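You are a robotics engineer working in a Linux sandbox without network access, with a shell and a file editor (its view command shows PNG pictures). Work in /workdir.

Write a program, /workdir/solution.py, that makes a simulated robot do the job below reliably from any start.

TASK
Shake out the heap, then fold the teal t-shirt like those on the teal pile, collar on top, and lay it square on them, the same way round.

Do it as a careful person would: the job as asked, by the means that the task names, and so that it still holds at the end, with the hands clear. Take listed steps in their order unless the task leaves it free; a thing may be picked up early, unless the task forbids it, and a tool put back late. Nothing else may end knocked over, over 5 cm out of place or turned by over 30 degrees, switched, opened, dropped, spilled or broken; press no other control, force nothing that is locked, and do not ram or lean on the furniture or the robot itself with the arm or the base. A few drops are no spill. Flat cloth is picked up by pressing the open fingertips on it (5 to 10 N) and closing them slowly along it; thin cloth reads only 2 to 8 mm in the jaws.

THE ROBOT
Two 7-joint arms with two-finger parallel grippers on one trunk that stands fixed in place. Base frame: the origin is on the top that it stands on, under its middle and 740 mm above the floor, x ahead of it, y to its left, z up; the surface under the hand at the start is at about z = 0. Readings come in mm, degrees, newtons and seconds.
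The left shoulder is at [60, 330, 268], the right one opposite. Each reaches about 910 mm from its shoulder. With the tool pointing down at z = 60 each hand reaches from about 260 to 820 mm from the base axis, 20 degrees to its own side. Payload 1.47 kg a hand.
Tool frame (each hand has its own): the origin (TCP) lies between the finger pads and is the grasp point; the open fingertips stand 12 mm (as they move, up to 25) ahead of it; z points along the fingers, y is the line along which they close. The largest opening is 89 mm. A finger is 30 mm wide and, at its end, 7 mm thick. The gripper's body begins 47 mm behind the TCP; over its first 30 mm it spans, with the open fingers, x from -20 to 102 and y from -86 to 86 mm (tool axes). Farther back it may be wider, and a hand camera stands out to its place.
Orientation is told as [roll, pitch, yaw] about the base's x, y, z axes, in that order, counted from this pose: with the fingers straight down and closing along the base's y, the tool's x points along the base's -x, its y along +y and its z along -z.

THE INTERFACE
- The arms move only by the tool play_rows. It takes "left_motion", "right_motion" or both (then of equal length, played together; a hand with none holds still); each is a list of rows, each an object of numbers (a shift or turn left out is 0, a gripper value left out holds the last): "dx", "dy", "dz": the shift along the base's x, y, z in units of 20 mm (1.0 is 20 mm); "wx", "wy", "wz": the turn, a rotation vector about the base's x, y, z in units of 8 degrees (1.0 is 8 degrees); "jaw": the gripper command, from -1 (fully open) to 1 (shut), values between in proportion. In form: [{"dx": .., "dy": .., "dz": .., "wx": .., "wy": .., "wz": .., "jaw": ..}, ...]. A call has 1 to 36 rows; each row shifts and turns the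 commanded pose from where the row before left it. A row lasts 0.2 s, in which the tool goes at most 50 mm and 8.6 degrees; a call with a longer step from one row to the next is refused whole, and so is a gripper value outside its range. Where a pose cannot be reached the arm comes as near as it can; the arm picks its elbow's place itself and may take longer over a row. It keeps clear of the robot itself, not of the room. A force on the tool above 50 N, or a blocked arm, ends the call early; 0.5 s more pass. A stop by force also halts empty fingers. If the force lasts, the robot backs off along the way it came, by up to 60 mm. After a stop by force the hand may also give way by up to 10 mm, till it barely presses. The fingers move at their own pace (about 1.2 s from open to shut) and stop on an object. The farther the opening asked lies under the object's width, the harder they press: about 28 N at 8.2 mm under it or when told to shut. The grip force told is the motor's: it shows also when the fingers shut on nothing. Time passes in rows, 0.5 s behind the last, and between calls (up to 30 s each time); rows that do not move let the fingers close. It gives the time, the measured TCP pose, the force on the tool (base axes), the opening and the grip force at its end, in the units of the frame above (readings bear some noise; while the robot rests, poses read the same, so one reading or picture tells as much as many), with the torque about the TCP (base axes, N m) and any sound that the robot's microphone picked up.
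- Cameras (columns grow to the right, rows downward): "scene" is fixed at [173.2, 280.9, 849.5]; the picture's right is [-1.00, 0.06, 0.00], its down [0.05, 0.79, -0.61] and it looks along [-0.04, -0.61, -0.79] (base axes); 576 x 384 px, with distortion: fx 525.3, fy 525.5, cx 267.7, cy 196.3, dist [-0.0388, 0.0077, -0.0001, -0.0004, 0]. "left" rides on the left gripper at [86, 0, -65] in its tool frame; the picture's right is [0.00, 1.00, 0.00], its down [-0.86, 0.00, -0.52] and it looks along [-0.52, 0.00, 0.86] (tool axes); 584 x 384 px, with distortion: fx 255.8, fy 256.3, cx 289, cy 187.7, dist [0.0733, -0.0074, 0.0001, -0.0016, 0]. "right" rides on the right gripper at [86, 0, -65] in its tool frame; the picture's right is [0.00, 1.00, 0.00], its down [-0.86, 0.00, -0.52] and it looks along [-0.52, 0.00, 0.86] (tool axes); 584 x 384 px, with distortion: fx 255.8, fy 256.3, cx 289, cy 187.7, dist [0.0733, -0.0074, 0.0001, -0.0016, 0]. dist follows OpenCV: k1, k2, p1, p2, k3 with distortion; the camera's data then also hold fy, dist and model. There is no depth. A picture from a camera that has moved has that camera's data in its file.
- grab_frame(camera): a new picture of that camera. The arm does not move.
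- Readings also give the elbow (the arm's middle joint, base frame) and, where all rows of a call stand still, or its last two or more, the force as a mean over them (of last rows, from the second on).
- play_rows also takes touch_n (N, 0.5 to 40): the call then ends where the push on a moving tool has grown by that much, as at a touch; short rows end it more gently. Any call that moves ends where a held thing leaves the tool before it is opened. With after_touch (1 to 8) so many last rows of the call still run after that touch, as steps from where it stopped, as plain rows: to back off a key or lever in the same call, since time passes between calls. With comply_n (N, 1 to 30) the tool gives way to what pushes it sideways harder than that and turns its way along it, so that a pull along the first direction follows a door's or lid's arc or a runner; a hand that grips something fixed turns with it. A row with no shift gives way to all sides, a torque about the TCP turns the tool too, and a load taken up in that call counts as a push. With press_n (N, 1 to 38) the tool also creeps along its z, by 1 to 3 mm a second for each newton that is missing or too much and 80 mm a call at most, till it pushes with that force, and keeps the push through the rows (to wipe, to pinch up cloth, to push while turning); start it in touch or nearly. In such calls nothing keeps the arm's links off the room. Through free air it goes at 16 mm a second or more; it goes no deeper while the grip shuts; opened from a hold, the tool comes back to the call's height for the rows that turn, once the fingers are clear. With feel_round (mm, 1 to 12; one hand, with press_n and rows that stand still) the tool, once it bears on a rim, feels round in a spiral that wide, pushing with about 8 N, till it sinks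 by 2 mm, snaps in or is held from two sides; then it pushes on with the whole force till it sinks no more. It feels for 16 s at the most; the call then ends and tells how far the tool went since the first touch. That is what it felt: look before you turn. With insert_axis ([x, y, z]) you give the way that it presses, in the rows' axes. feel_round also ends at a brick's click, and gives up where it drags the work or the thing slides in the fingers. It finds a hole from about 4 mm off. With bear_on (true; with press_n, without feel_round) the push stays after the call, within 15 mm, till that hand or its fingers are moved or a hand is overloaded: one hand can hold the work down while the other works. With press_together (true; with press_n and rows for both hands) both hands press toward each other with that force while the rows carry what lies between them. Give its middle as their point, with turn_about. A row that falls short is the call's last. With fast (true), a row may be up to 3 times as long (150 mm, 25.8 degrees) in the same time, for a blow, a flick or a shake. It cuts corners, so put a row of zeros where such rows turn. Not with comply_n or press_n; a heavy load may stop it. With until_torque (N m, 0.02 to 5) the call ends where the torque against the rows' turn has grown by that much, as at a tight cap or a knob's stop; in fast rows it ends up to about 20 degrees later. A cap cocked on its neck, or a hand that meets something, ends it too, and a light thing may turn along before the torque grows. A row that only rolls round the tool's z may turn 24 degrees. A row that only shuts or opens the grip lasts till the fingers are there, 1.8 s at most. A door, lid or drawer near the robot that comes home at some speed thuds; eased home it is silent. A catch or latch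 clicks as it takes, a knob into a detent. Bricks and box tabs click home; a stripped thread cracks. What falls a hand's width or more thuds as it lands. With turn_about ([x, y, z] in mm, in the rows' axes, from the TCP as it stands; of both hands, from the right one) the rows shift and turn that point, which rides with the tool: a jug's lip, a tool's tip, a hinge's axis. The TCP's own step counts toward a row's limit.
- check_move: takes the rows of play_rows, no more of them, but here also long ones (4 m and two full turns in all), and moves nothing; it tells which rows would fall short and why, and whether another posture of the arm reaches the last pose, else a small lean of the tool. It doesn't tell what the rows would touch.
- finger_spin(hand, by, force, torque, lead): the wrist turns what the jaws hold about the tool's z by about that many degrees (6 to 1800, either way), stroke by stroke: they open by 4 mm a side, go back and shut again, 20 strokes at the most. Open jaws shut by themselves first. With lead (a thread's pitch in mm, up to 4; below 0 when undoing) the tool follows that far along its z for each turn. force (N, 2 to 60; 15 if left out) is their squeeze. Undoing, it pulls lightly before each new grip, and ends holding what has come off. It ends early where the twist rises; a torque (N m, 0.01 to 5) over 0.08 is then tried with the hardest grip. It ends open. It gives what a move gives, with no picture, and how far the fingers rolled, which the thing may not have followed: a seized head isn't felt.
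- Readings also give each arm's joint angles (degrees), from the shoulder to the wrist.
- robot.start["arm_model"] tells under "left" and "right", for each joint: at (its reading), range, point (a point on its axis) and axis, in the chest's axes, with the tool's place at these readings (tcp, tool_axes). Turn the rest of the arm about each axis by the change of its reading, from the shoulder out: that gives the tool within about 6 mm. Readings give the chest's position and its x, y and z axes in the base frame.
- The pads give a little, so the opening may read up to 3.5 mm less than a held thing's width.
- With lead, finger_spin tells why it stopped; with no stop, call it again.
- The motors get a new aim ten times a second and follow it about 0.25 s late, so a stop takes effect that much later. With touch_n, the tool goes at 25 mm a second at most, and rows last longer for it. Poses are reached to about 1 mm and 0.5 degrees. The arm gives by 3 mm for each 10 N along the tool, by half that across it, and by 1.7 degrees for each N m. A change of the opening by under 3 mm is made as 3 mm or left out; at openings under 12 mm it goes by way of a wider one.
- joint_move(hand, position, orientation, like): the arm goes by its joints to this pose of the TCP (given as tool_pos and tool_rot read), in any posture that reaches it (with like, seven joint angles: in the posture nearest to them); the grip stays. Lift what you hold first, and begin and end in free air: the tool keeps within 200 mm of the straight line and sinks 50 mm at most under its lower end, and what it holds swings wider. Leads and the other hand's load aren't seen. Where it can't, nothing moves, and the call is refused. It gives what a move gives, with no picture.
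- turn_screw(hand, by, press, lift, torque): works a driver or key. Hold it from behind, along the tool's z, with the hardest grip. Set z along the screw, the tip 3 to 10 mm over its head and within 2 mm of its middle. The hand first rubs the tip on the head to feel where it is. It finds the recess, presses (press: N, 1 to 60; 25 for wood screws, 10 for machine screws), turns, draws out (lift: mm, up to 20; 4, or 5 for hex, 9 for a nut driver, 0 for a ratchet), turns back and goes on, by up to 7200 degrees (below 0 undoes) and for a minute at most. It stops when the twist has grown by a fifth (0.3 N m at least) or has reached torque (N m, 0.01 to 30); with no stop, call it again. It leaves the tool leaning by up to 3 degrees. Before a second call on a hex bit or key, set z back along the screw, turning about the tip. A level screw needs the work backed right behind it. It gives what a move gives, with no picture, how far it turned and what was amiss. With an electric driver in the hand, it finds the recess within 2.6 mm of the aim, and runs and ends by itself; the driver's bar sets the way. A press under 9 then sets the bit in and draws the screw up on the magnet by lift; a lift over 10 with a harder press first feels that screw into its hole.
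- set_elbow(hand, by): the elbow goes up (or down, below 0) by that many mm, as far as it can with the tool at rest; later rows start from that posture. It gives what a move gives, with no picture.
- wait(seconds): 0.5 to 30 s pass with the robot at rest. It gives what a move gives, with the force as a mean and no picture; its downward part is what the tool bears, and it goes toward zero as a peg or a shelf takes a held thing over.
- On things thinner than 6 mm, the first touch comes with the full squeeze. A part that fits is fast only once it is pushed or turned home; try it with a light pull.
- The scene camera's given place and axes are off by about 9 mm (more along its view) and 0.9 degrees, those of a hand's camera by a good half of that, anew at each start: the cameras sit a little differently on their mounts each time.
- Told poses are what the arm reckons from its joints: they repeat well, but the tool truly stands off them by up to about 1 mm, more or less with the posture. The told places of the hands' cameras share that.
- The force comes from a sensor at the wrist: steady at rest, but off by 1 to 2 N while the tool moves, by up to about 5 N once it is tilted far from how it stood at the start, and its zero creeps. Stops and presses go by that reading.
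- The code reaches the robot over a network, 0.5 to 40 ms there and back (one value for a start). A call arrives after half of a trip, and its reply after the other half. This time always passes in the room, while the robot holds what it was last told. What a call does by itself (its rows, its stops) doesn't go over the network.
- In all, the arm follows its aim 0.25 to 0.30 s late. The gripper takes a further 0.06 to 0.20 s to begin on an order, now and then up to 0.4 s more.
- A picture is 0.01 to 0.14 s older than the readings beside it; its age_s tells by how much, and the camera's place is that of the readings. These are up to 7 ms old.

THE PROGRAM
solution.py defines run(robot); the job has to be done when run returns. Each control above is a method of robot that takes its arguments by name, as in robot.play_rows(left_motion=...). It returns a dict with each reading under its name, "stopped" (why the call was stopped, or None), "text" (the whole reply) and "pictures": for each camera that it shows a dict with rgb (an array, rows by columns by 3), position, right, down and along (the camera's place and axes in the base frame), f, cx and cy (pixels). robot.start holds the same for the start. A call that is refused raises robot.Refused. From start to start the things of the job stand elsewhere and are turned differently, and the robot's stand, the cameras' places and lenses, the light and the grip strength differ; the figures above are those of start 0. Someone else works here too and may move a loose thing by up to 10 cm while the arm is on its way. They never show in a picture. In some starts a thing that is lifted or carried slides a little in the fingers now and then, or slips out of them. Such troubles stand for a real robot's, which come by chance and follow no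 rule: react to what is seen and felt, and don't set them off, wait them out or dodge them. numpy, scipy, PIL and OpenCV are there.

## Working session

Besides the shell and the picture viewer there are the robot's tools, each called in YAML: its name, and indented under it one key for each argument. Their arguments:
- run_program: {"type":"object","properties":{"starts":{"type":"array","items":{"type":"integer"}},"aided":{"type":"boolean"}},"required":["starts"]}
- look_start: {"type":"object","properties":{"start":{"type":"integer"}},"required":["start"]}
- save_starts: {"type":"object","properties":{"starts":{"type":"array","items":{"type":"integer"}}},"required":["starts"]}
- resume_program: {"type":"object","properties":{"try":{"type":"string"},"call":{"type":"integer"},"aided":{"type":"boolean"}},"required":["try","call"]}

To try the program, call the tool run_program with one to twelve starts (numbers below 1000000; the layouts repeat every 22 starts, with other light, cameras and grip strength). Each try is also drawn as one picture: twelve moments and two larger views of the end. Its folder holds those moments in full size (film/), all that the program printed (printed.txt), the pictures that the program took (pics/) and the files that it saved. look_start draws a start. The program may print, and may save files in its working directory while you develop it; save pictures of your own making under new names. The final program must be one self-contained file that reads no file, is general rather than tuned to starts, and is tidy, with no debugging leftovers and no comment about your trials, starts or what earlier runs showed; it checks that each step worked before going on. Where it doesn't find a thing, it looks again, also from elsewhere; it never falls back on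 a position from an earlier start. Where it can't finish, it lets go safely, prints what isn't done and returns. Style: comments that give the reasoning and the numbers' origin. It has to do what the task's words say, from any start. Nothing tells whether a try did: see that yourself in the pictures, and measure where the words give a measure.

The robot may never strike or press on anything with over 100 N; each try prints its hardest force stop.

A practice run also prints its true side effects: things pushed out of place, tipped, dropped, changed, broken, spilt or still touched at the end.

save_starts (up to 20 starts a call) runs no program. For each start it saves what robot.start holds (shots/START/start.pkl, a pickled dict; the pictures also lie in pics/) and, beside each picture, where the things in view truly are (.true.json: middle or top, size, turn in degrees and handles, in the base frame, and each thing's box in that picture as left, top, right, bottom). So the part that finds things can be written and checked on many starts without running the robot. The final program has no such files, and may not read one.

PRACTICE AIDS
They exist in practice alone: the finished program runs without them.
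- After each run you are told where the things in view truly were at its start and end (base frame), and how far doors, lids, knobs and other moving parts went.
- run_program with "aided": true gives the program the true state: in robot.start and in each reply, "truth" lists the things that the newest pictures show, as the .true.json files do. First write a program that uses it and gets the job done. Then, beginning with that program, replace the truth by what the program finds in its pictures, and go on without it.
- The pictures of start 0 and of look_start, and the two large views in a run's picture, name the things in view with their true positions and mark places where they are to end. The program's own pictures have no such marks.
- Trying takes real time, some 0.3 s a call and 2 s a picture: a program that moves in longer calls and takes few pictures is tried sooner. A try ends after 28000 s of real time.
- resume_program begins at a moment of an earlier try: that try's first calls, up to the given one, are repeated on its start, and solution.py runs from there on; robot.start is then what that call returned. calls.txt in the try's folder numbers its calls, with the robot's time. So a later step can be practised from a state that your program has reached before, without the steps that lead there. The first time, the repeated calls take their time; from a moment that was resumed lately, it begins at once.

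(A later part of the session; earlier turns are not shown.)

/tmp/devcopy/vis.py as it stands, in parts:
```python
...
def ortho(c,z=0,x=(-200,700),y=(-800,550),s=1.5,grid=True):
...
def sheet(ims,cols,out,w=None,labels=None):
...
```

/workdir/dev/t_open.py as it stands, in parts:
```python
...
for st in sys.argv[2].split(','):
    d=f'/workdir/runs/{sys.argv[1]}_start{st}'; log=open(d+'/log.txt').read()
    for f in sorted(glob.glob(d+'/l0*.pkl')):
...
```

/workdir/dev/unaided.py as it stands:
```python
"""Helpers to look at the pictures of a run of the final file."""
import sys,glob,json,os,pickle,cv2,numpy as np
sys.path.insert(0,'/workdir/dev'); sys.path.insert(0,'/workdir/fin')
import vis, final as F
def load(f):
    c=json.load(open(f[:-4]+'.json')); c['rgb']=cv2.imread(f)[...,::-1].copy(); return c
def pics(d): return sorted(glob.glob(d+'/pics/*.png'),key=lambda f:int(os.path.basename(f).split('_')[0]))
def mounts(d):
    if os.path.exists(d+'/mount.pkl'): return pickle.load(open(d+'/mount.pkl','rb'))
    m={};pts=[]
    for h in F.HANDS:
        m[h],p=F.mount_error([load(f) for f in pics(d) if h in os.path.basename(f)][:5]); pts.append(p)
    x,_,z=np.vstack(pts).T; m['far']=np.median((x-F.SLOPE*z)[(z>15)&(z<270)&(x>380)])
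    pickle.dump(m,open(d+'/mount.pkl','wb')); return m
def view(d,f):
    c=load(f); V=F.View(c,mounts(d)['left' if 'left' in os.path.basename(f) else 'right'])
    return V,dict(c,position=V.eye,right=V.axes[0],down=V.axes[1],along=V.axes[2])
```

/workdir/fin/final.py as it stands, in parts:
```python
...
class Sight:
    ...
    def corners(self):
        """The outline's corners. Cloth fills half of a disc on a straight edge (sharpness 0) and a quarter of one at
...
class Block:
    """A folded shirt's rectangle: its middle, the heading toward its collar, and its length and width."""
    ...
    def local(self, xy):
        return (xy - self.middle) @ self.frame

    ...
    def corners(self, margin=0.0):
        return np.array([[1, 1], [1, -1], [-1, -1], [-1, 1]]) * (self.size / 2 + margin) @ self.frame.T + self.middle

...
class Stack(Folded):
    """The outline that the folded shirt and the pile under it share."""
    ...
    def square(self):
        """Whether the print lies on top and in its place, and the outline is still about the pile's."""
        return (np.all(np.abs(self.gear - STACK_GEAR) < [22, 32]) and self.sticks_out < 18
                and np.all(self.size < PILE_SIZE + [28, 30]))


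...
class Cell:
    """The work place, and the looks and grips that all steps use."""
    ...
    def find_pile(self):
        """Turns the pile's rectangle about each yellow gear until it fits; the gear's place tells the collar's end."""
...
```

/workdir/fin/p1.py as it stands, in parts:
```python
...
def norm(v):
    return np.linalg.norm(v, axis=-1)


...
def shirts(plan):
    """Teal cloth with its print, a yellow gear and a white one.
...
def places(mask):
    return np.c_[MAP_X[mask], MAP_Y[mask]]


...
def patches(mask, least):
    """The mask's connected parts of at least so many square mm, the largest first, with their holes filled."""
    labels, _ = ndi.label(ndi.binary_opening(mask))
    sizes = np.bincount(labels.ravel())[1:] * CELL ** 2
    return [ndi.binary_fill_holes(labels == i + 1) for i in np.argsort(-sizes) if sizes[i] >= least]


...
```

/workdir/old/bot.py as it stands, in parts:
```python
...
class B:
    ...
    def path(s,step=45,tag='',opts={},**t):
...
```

View /workdir/pics/a.png

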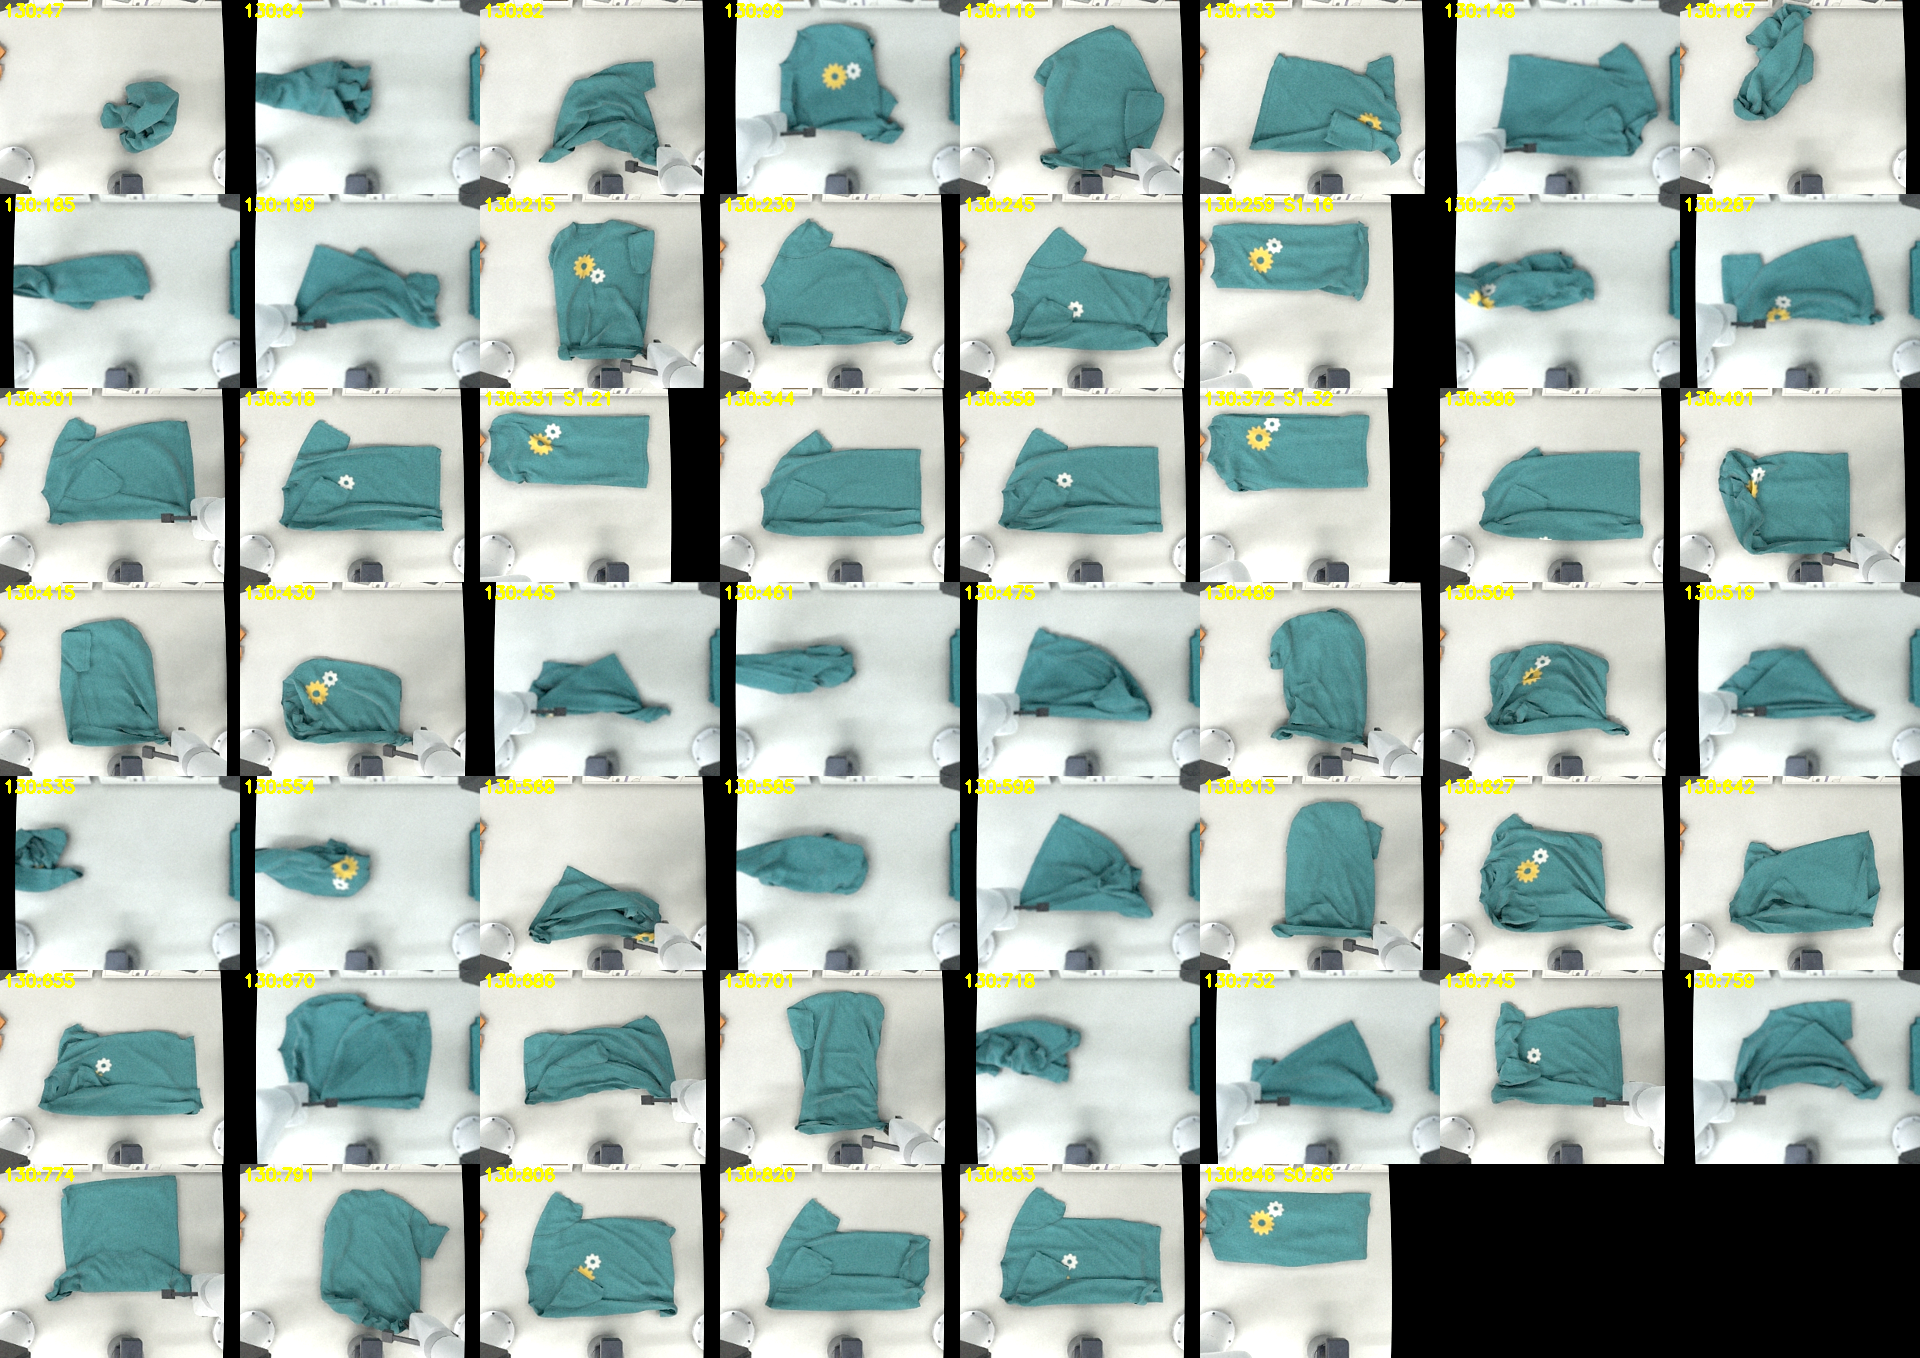

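```bash
cd /workdir/dev; python ustory.py 051 129; cp ../pics/a.png ../pics/b.png; python ustory.py 051 117,127,131 -s 3.4 -c 9; cp ../pics/a.png ../pics/c.png; python ustory.py 051 111,114,115,118,120,122,128 -s 3.4 -c 9
```

```text
129 218 round 11 size [466. 202.] gear [ 79. -25.] out 11 fill 0.955 body 0.03 curl 0.36 fault 1.73
129 373 round 21 size [473. 200.] gear [ 85. -10.] out 11 fill 0.994 body 0.022 curl 0.49 fault 0.75
129 854 round 51 size [468. 202.] gear [88.  3.] out 11 fill 1.002 body 0.02 curl 0.51 fault 0.7
129 rounds 51
117 132 round 6 size [473. 203.] gear [ 86. -12.] out 9 fill 0.996 body 0.026 curl 0.34 fault 0.89
117 366 round 18 size [461. 191.] gear [83.  6.] out 12 fill 0.992 body 0.024 curl 1.02 fault 1.02
117 467 round 25 size [459. 206.] gear [95. -4.] out 12 fill 0.967 body 0.025 curl 0.47 fault 1.28
117 508 round 28 size [460. 208.] gear [ 93. -20.] out 11 fill 0.986 body 0.022 curl 0.39 fault 0.74
117 rounds 28
127 209 round 11 size [454. 200.] gear [ 87. -17.] out 23 fill 0.985 body 0.022 curl 1.12 fault 1.35
127 435 round 26 size [460. 201.] gear [84. -5.] out 12 fill 0.997 body 0.024 curl 0.51 fault 0.82
127 rounds 26
131 320 round 18 size [466. 204.] gear [99.  2.] out 14 fill 0.988 body 0.023 curl 0.45 fault 0.84
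131 513 round 28 size [471. 212.] gear [98. -2.] out 11 fill 0.985 body 0.02 curl 0.45 fault 0.69
131 rounds 28
111 135 round 6 size [471. 197.] gear [86. 10.] out 9 fill 0.997 body 0.021 curl 0.41 fault 0.71
111 rounds 6
114 197 round 10 size [466. 209.] gear [98. -5.] out 12 fill 0.986 body 0.022 curl 0.55 fault 0.75
114 rounds 10
115 132 round 6 size [476. 192.] gear [86. 11.] out 10 fill 0.996 body 0.023 curl 0.46 fault 0.88
115 rounds 6
118 113 round 5 size [471. 205.] gear [83. -2.] out 12 fill 0.992 body 0.025 curl 0.43 fault 0.85
118 rounds 5
120 228 round 12 size [466. 191.] gear [92. 12.] out 10 fill 0.999 body 0.022 curl 0.43 fault 0.93
120 rounds 12
122 230 round 12 size [470. 202.] gear [78. -4.] out 9 fill 0.992 body 0.027 curl 0.39 fault 0.94
122 383 round 19 size [473. 198.] gear [84.  9.] out 9 fill 0.989 body 0.031 curl 0.38 fault 1.06
122 423 round 22 size [474. 197.] gear [87. -5.] out 9 fill 0.996 body 0.021 curl 0.38 fault 0.73
122 rounds 22
128 149 round 7 size [476. 194.] gear [84.  8.] out 11 fill 0.99 body 0.027 curl 0.4 fault 0.92
128 320 round 15 size [467. 199.] gear [99.  4.] out 13 fill 0.986 body 0.027 curl 0.47 fault 0.92
128 rounds 15
```

View /workdir/pics/b.png

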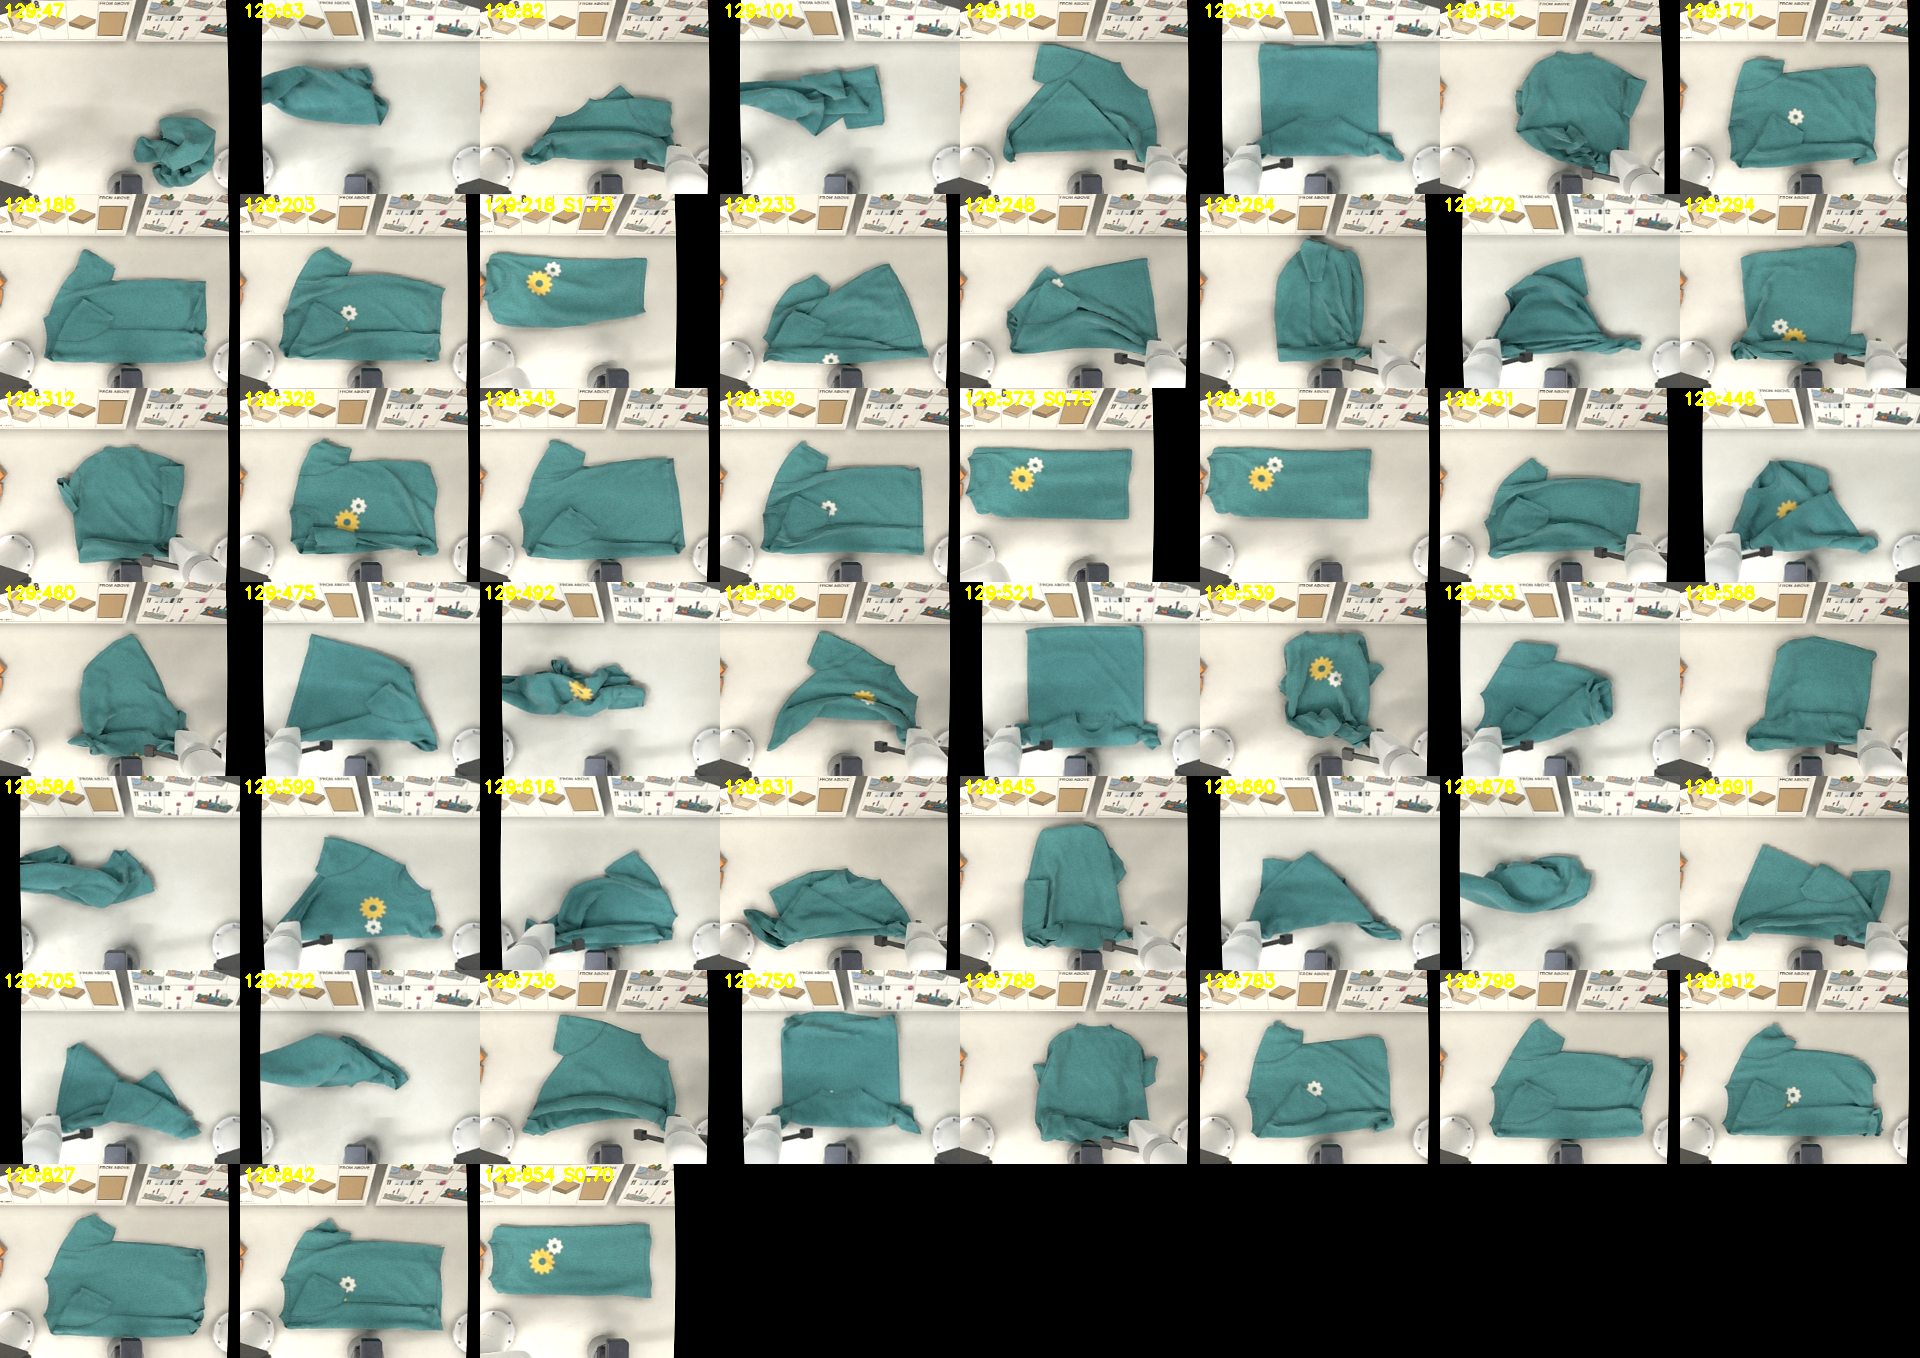

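View /workdir/pics/c.png

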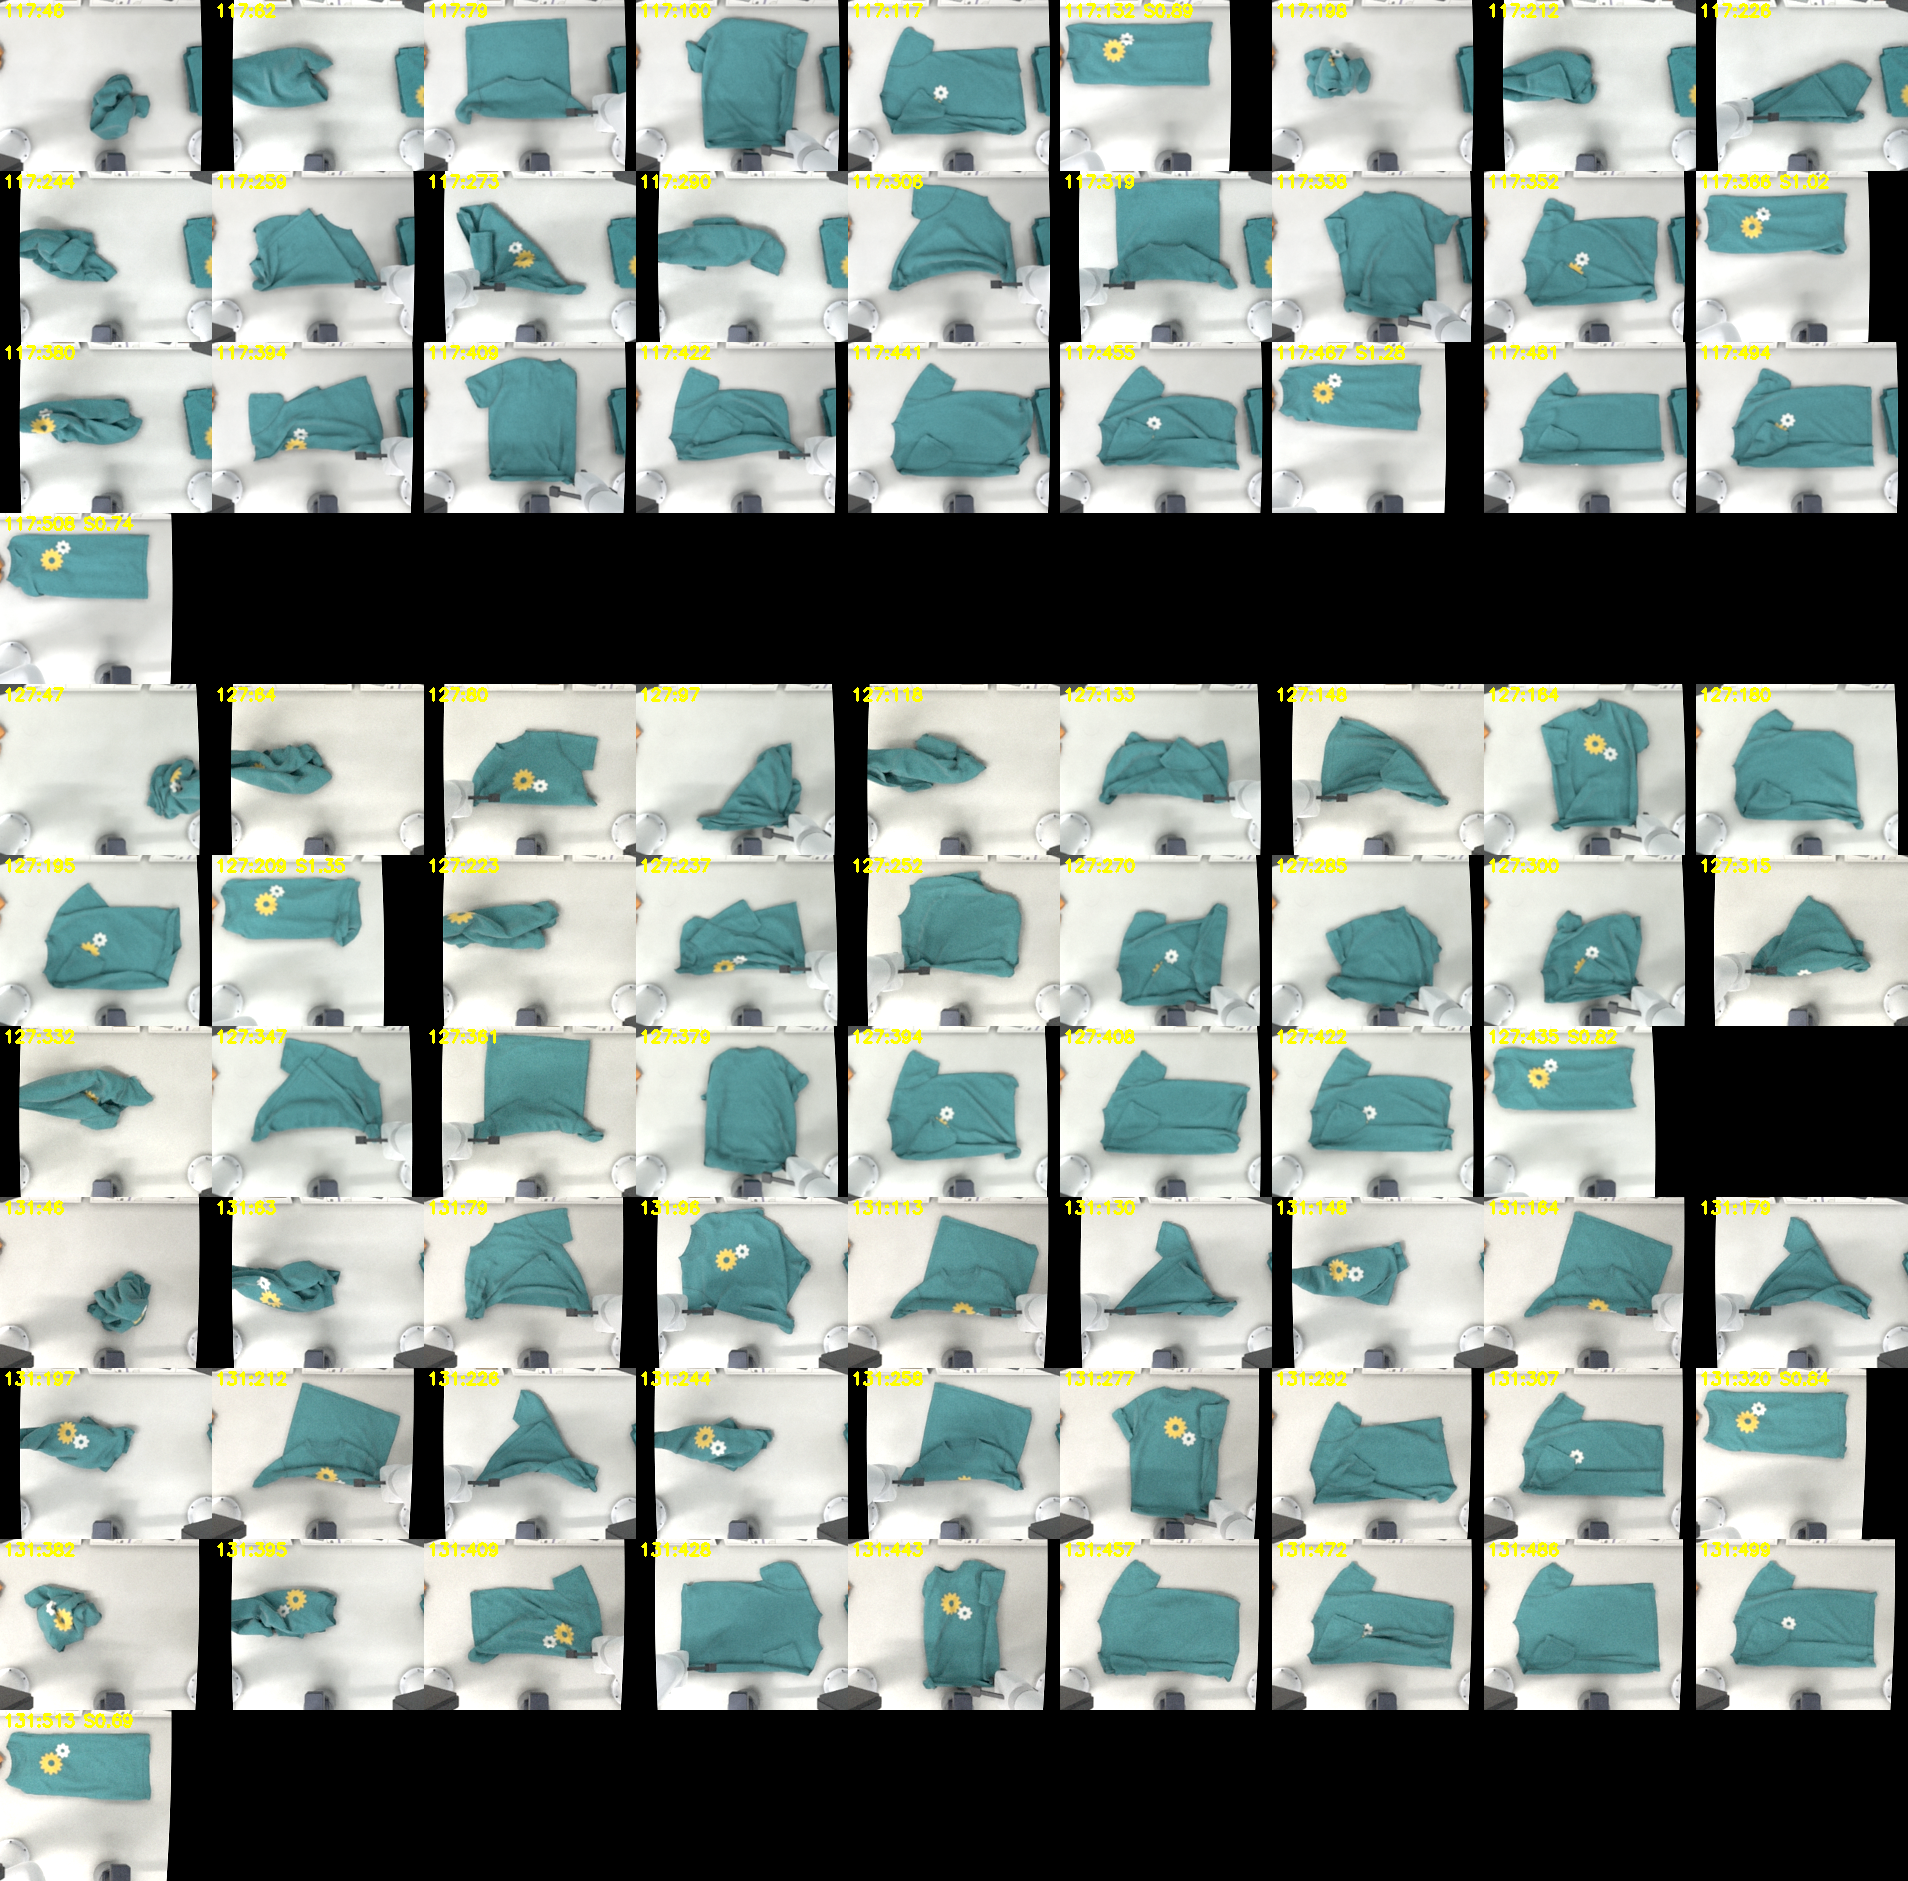

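```bash
cd /workdir/dev; cat > ustacks.py <<'EOF'
from unaided import *
np.set_printoptions(suppress=True,precision=0,legacy='1.25',linewidth=200)
ims=[];lab=[];s=0.8
class C: pass
for st in sys.argv[2].split(','):
    d=f'/workdir/runs/{sys.argv[1]}_start{st}'; ps=pics(d); prev=None
    for i,f in enumerate(ps[14:-2],14):
        V,c=view(d,f)
        if V.eye[2]>560: prev=None; continue
        n=int(os.path.basename(f).split('_')[0])
        cell=C(); cell.pile=F.Block(V.eye[:2],0); cell.pile_view=lambda shift:V
        try: F.Cell.find_pile(cell)
        except F.Trouble: continue
        if prev is not None and abs(prev.heading-90)<6 and n-pn>10:
            plan=V.plan(F.PILE_TOP+8); m=min(F.patches(F.shirts(plan),20000),key=lambda m:F.norm(F.places(m).mean(0)-prev.middle)); S=F.Stack(plan,m,prev)
            print(st,n,'pile',prev.middle,'stack',S.size,'at',prev.local(S.middle),'over',round(S.overhang),'out',round(S.sticks_out),'gear',S.gear,'creases',round(S.creases,3),S.square())
            px,py=prev.middle; X=(px-175,px+175); Y=(py-175,py+175)
            im=vis.ortho(c,53,X,Y,s,False); im=np.clip(255*(im/max(60,np.percentile(im,85)*.9))**.9,0,255).astype(np.uint8)
            P=lambda p:(int((Y[1]-p[1])/s),int((X[1]-p[0])/s))
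            cv2.polylines(im,[np.array([P(p) for p in prev.corners()])],True,(0,255,255),1)
            ims.append(im[:436,:436]); lab.append(f'{st}:{n} o{S.overhang:.0f} c{S.creases:.3f}'); prev=F.Block([0,0],0); continue
        if prev is None or prev.heading!=0: prev,pn=cell.pile,n
vis.sheet(ims,4,'/workdir/pics/a.png',labels=lab)
EOF
python ustacks.py 051 117,122,128,131,111,114,115,118,120,127,129,130
```

```text
117 163 pile [ 375. -263.] stack [237. 214.] at [-2. 11.] over 26 out 4 gear [-50.  -9.] creases 0.034 True
117 535 pile [ 383. -255.] stack [231. 218.] at [-4.  4.] over 17 out 3 gear [-44. -15.] creases 0.033 True
122 260 pile [ 373. -262.] stack [238. 214.] at [-1.  3.] over 17 out 10 gear [-47.  -4.] creases 0.043 True
122 452 pile [ 366. -265.] stack [239. 208.] at [1. 2.] over 12 out 3 gear [-49.  -6.] creases 0.028 True
128 181 pile [ 377. -267.] stack [233. 206.] at [0. 5.] over 15 out 7 gear [-44.   9.] creases 0.039 True
128 349 pile [ 366. -260.] stack [241. 208.] at [-4.  8.] over 21 out 5 gear [-47.   6.] creases 0.03 True
131 349 pile [ 360. -264.] stack [238. 215.] at [-1.  6.] over 25 out 8 gear [-45.   4.] creases 0.029 True
131 540 pile [ 362. -261.] stack [242. 217.] at [-2.  5.] over 19 out 5 gear [-49.  -1.] creases 0.021 True
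111 167 pile [ 316. -263.] stack [232. 207.] at [-3.  6.] over 15 out 8 gear [-45.   6.] creases 0.022 True
114 229 pile [ 369. -263.] stack [241. 215.] at [2. 5.] over 19 out 6 gear [-49.   2.] creases 0.024 True
115 163 pile [ 371. -274.] stack [237. 209.] at [2. 3.] over 14 out 6 gear [-51.   7.] creases 0.025 True
118 146 pile [ 320. -267.] stack [236. 218.] at [-6.  7.] over 23 out 5 gear [-47.  -1.] creases 0.026 True
120 260 pile [ 266. -258.] stack [241. 206.] at [-5.  6.] over 19 out 5 gear [-47.  11.] creases 0.025 True
127 464 pile [ 381. -261.] stack [233. 212.] at [-8.  3.] over 14 out 4 gear [-45.  -7.] creases 0.028 True
129 402 pile [ 260. -269.] stack [217. 192.] at [ 0. -1.] over 3 out 3 gear [-43.  20.] creases 0.019 True
129 884 pile [ 273. -267.] stack [236. 210.] at [-6.  5.] over 21 out 7 gear [-45.   3.] creases 0.023 True
130 873 pile [ 372. -252.] stack [233. 219.] at [-4.  1.] over 19 out 9 gear [-46. -13.] creases 0.029 True
```

View /workdir/pics/a.png

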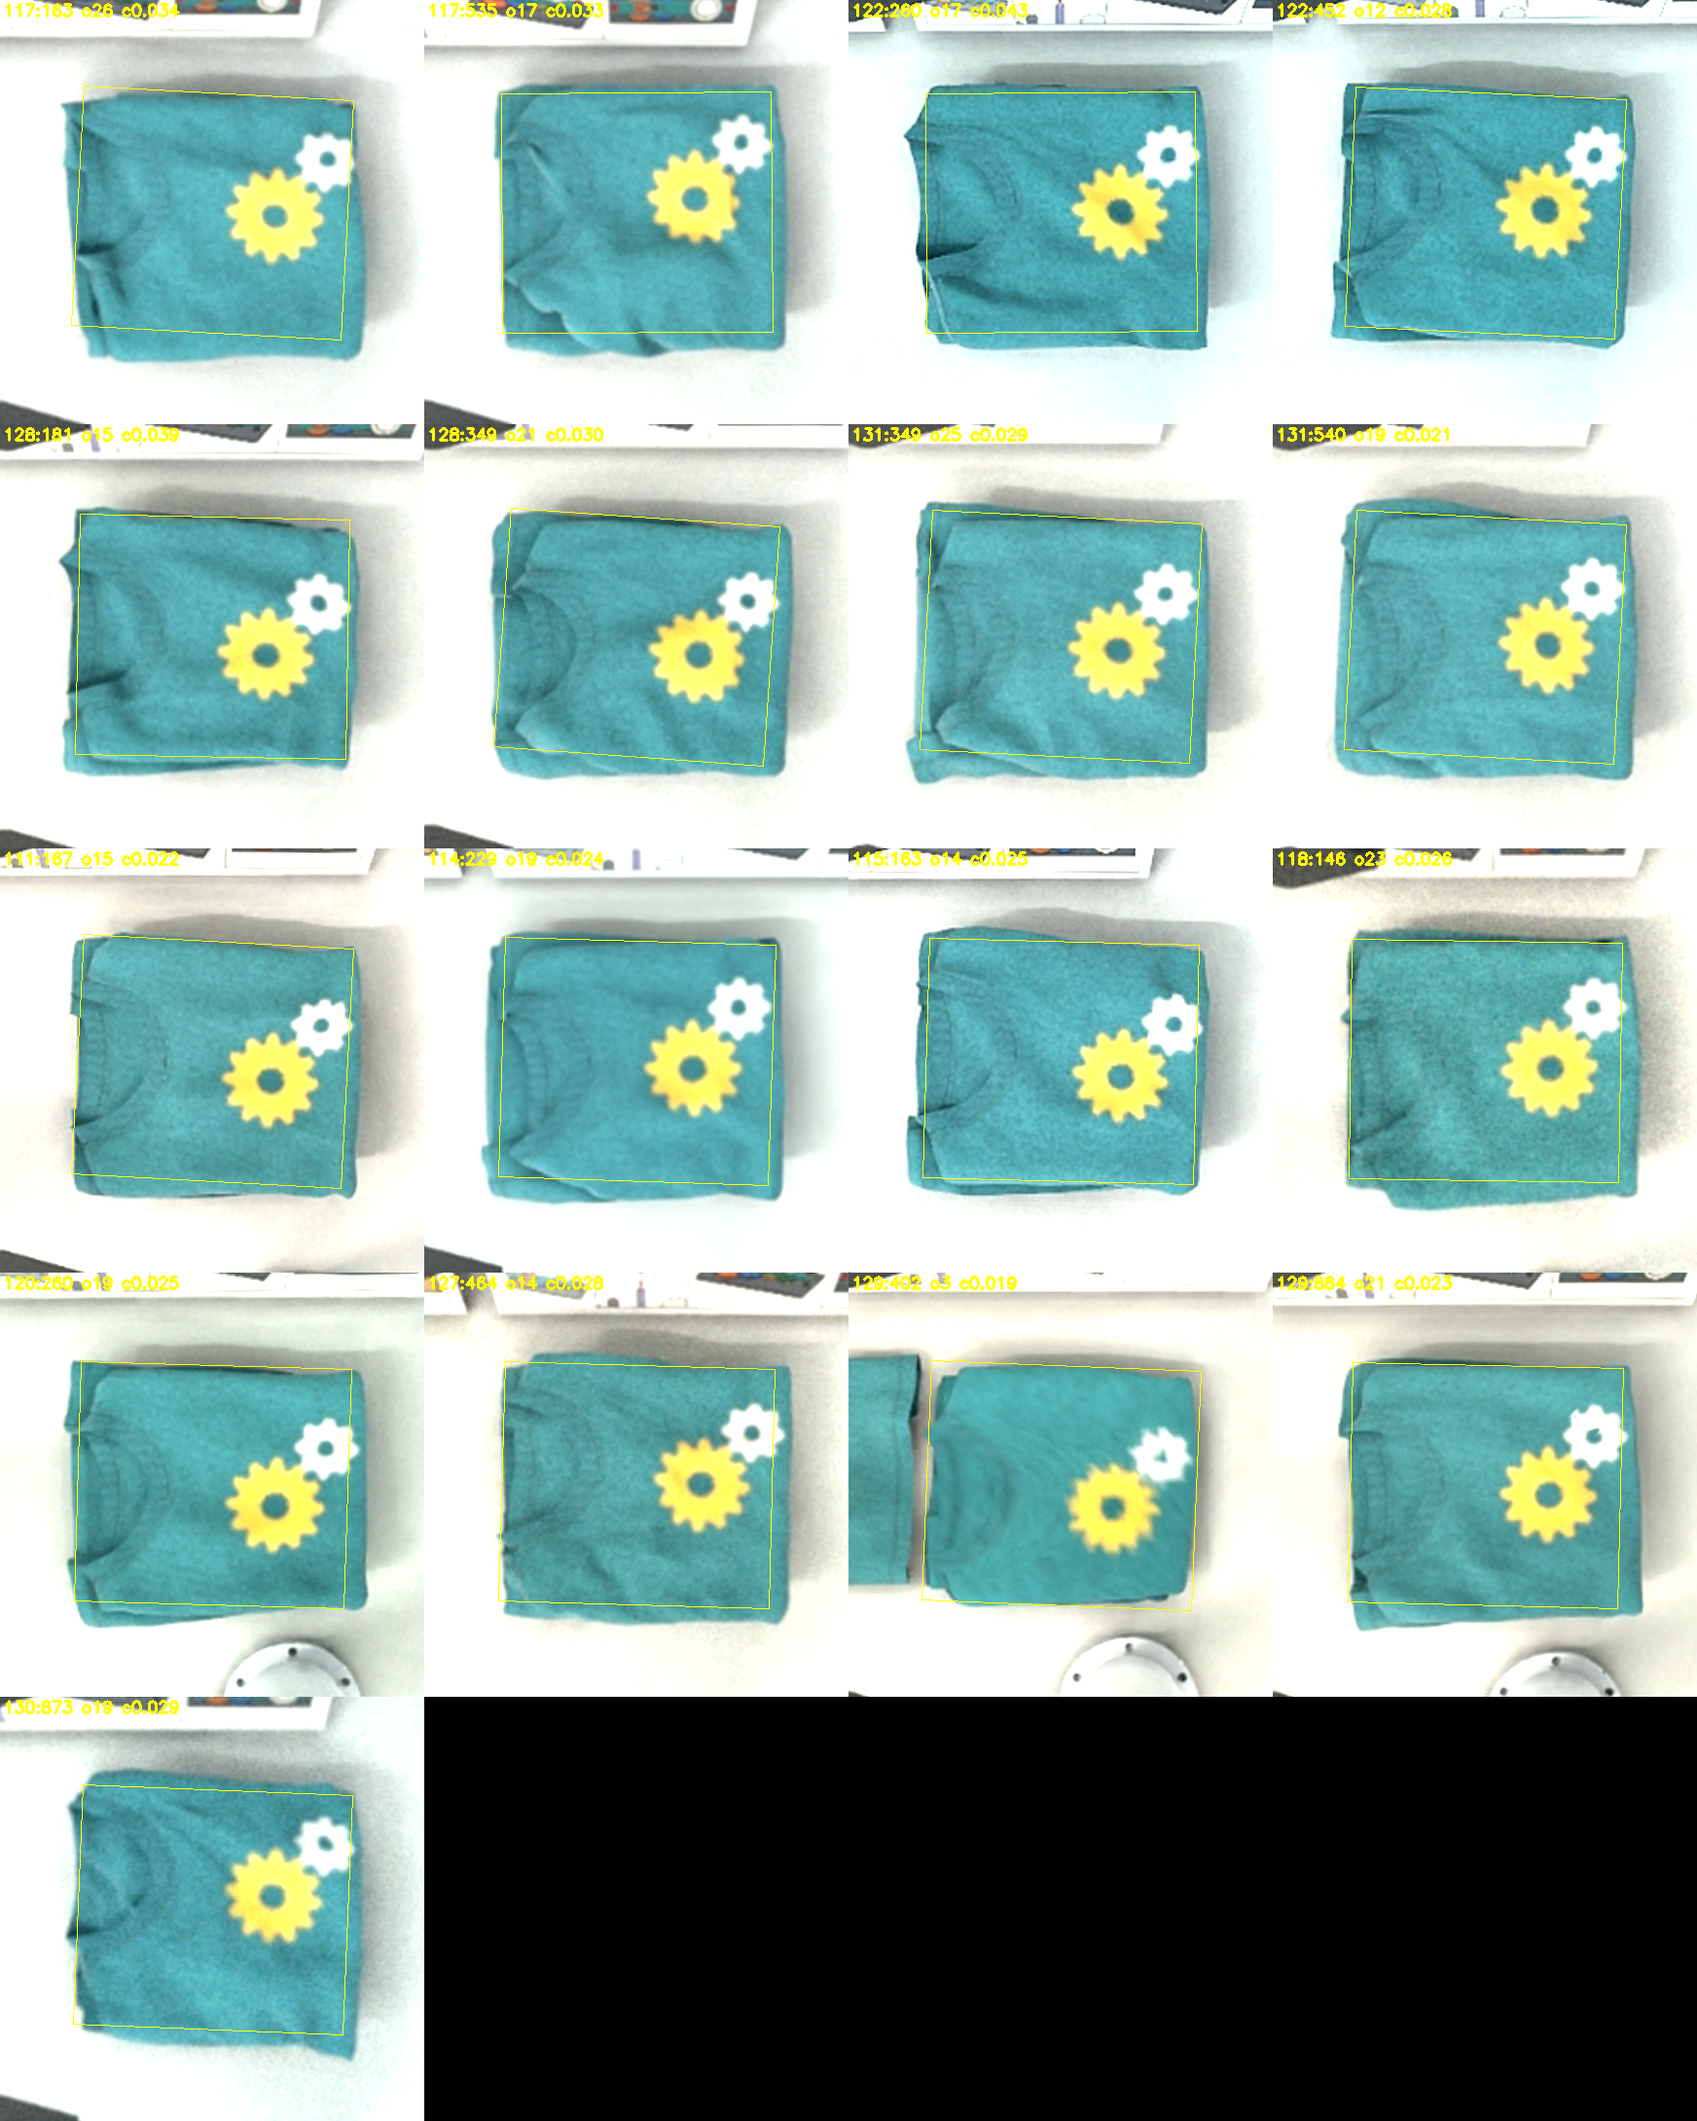

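```bash
cd /workdir && md5sum solution.py fin/final.py old/fin_051/final.py && wc -l solution.py && python3 -m py_compile solution.py && echo compiled && grep -nE "open\(|pickle|np\.load|np\.save|imwrite|imread|\.save\(|truth|TODO|DEBUG|debug" solution.py; grep -nE "^import|^from" solution.py; grep -niE "#.*(start [0-9]|trial|earlier run|in run|tried)" solution.py; ls
```

```text
64fb14f4447db07504a07c5b5310ec99  solution.py
64fb14f4447db07504a07c5b5310ec99  fin/final.py
64fb14f4447db07504a07c5b5310ec99  old/fin_051/final.py
1768 solution.py
compiled
1486:    def reopen(self, sight, strip):
1737:                shirt.reopen(sight, strip)
18:import collections
19:import itertools
21:import cv2
22:import numpy as np
23:from scipy import ndimage as ndi
24:from scipy.optimize import least_squares
25:from scipy.spatial.transform import Rotation
__pycache__
dev
fin
old
pics
runs
shots
solution.py
start0
```

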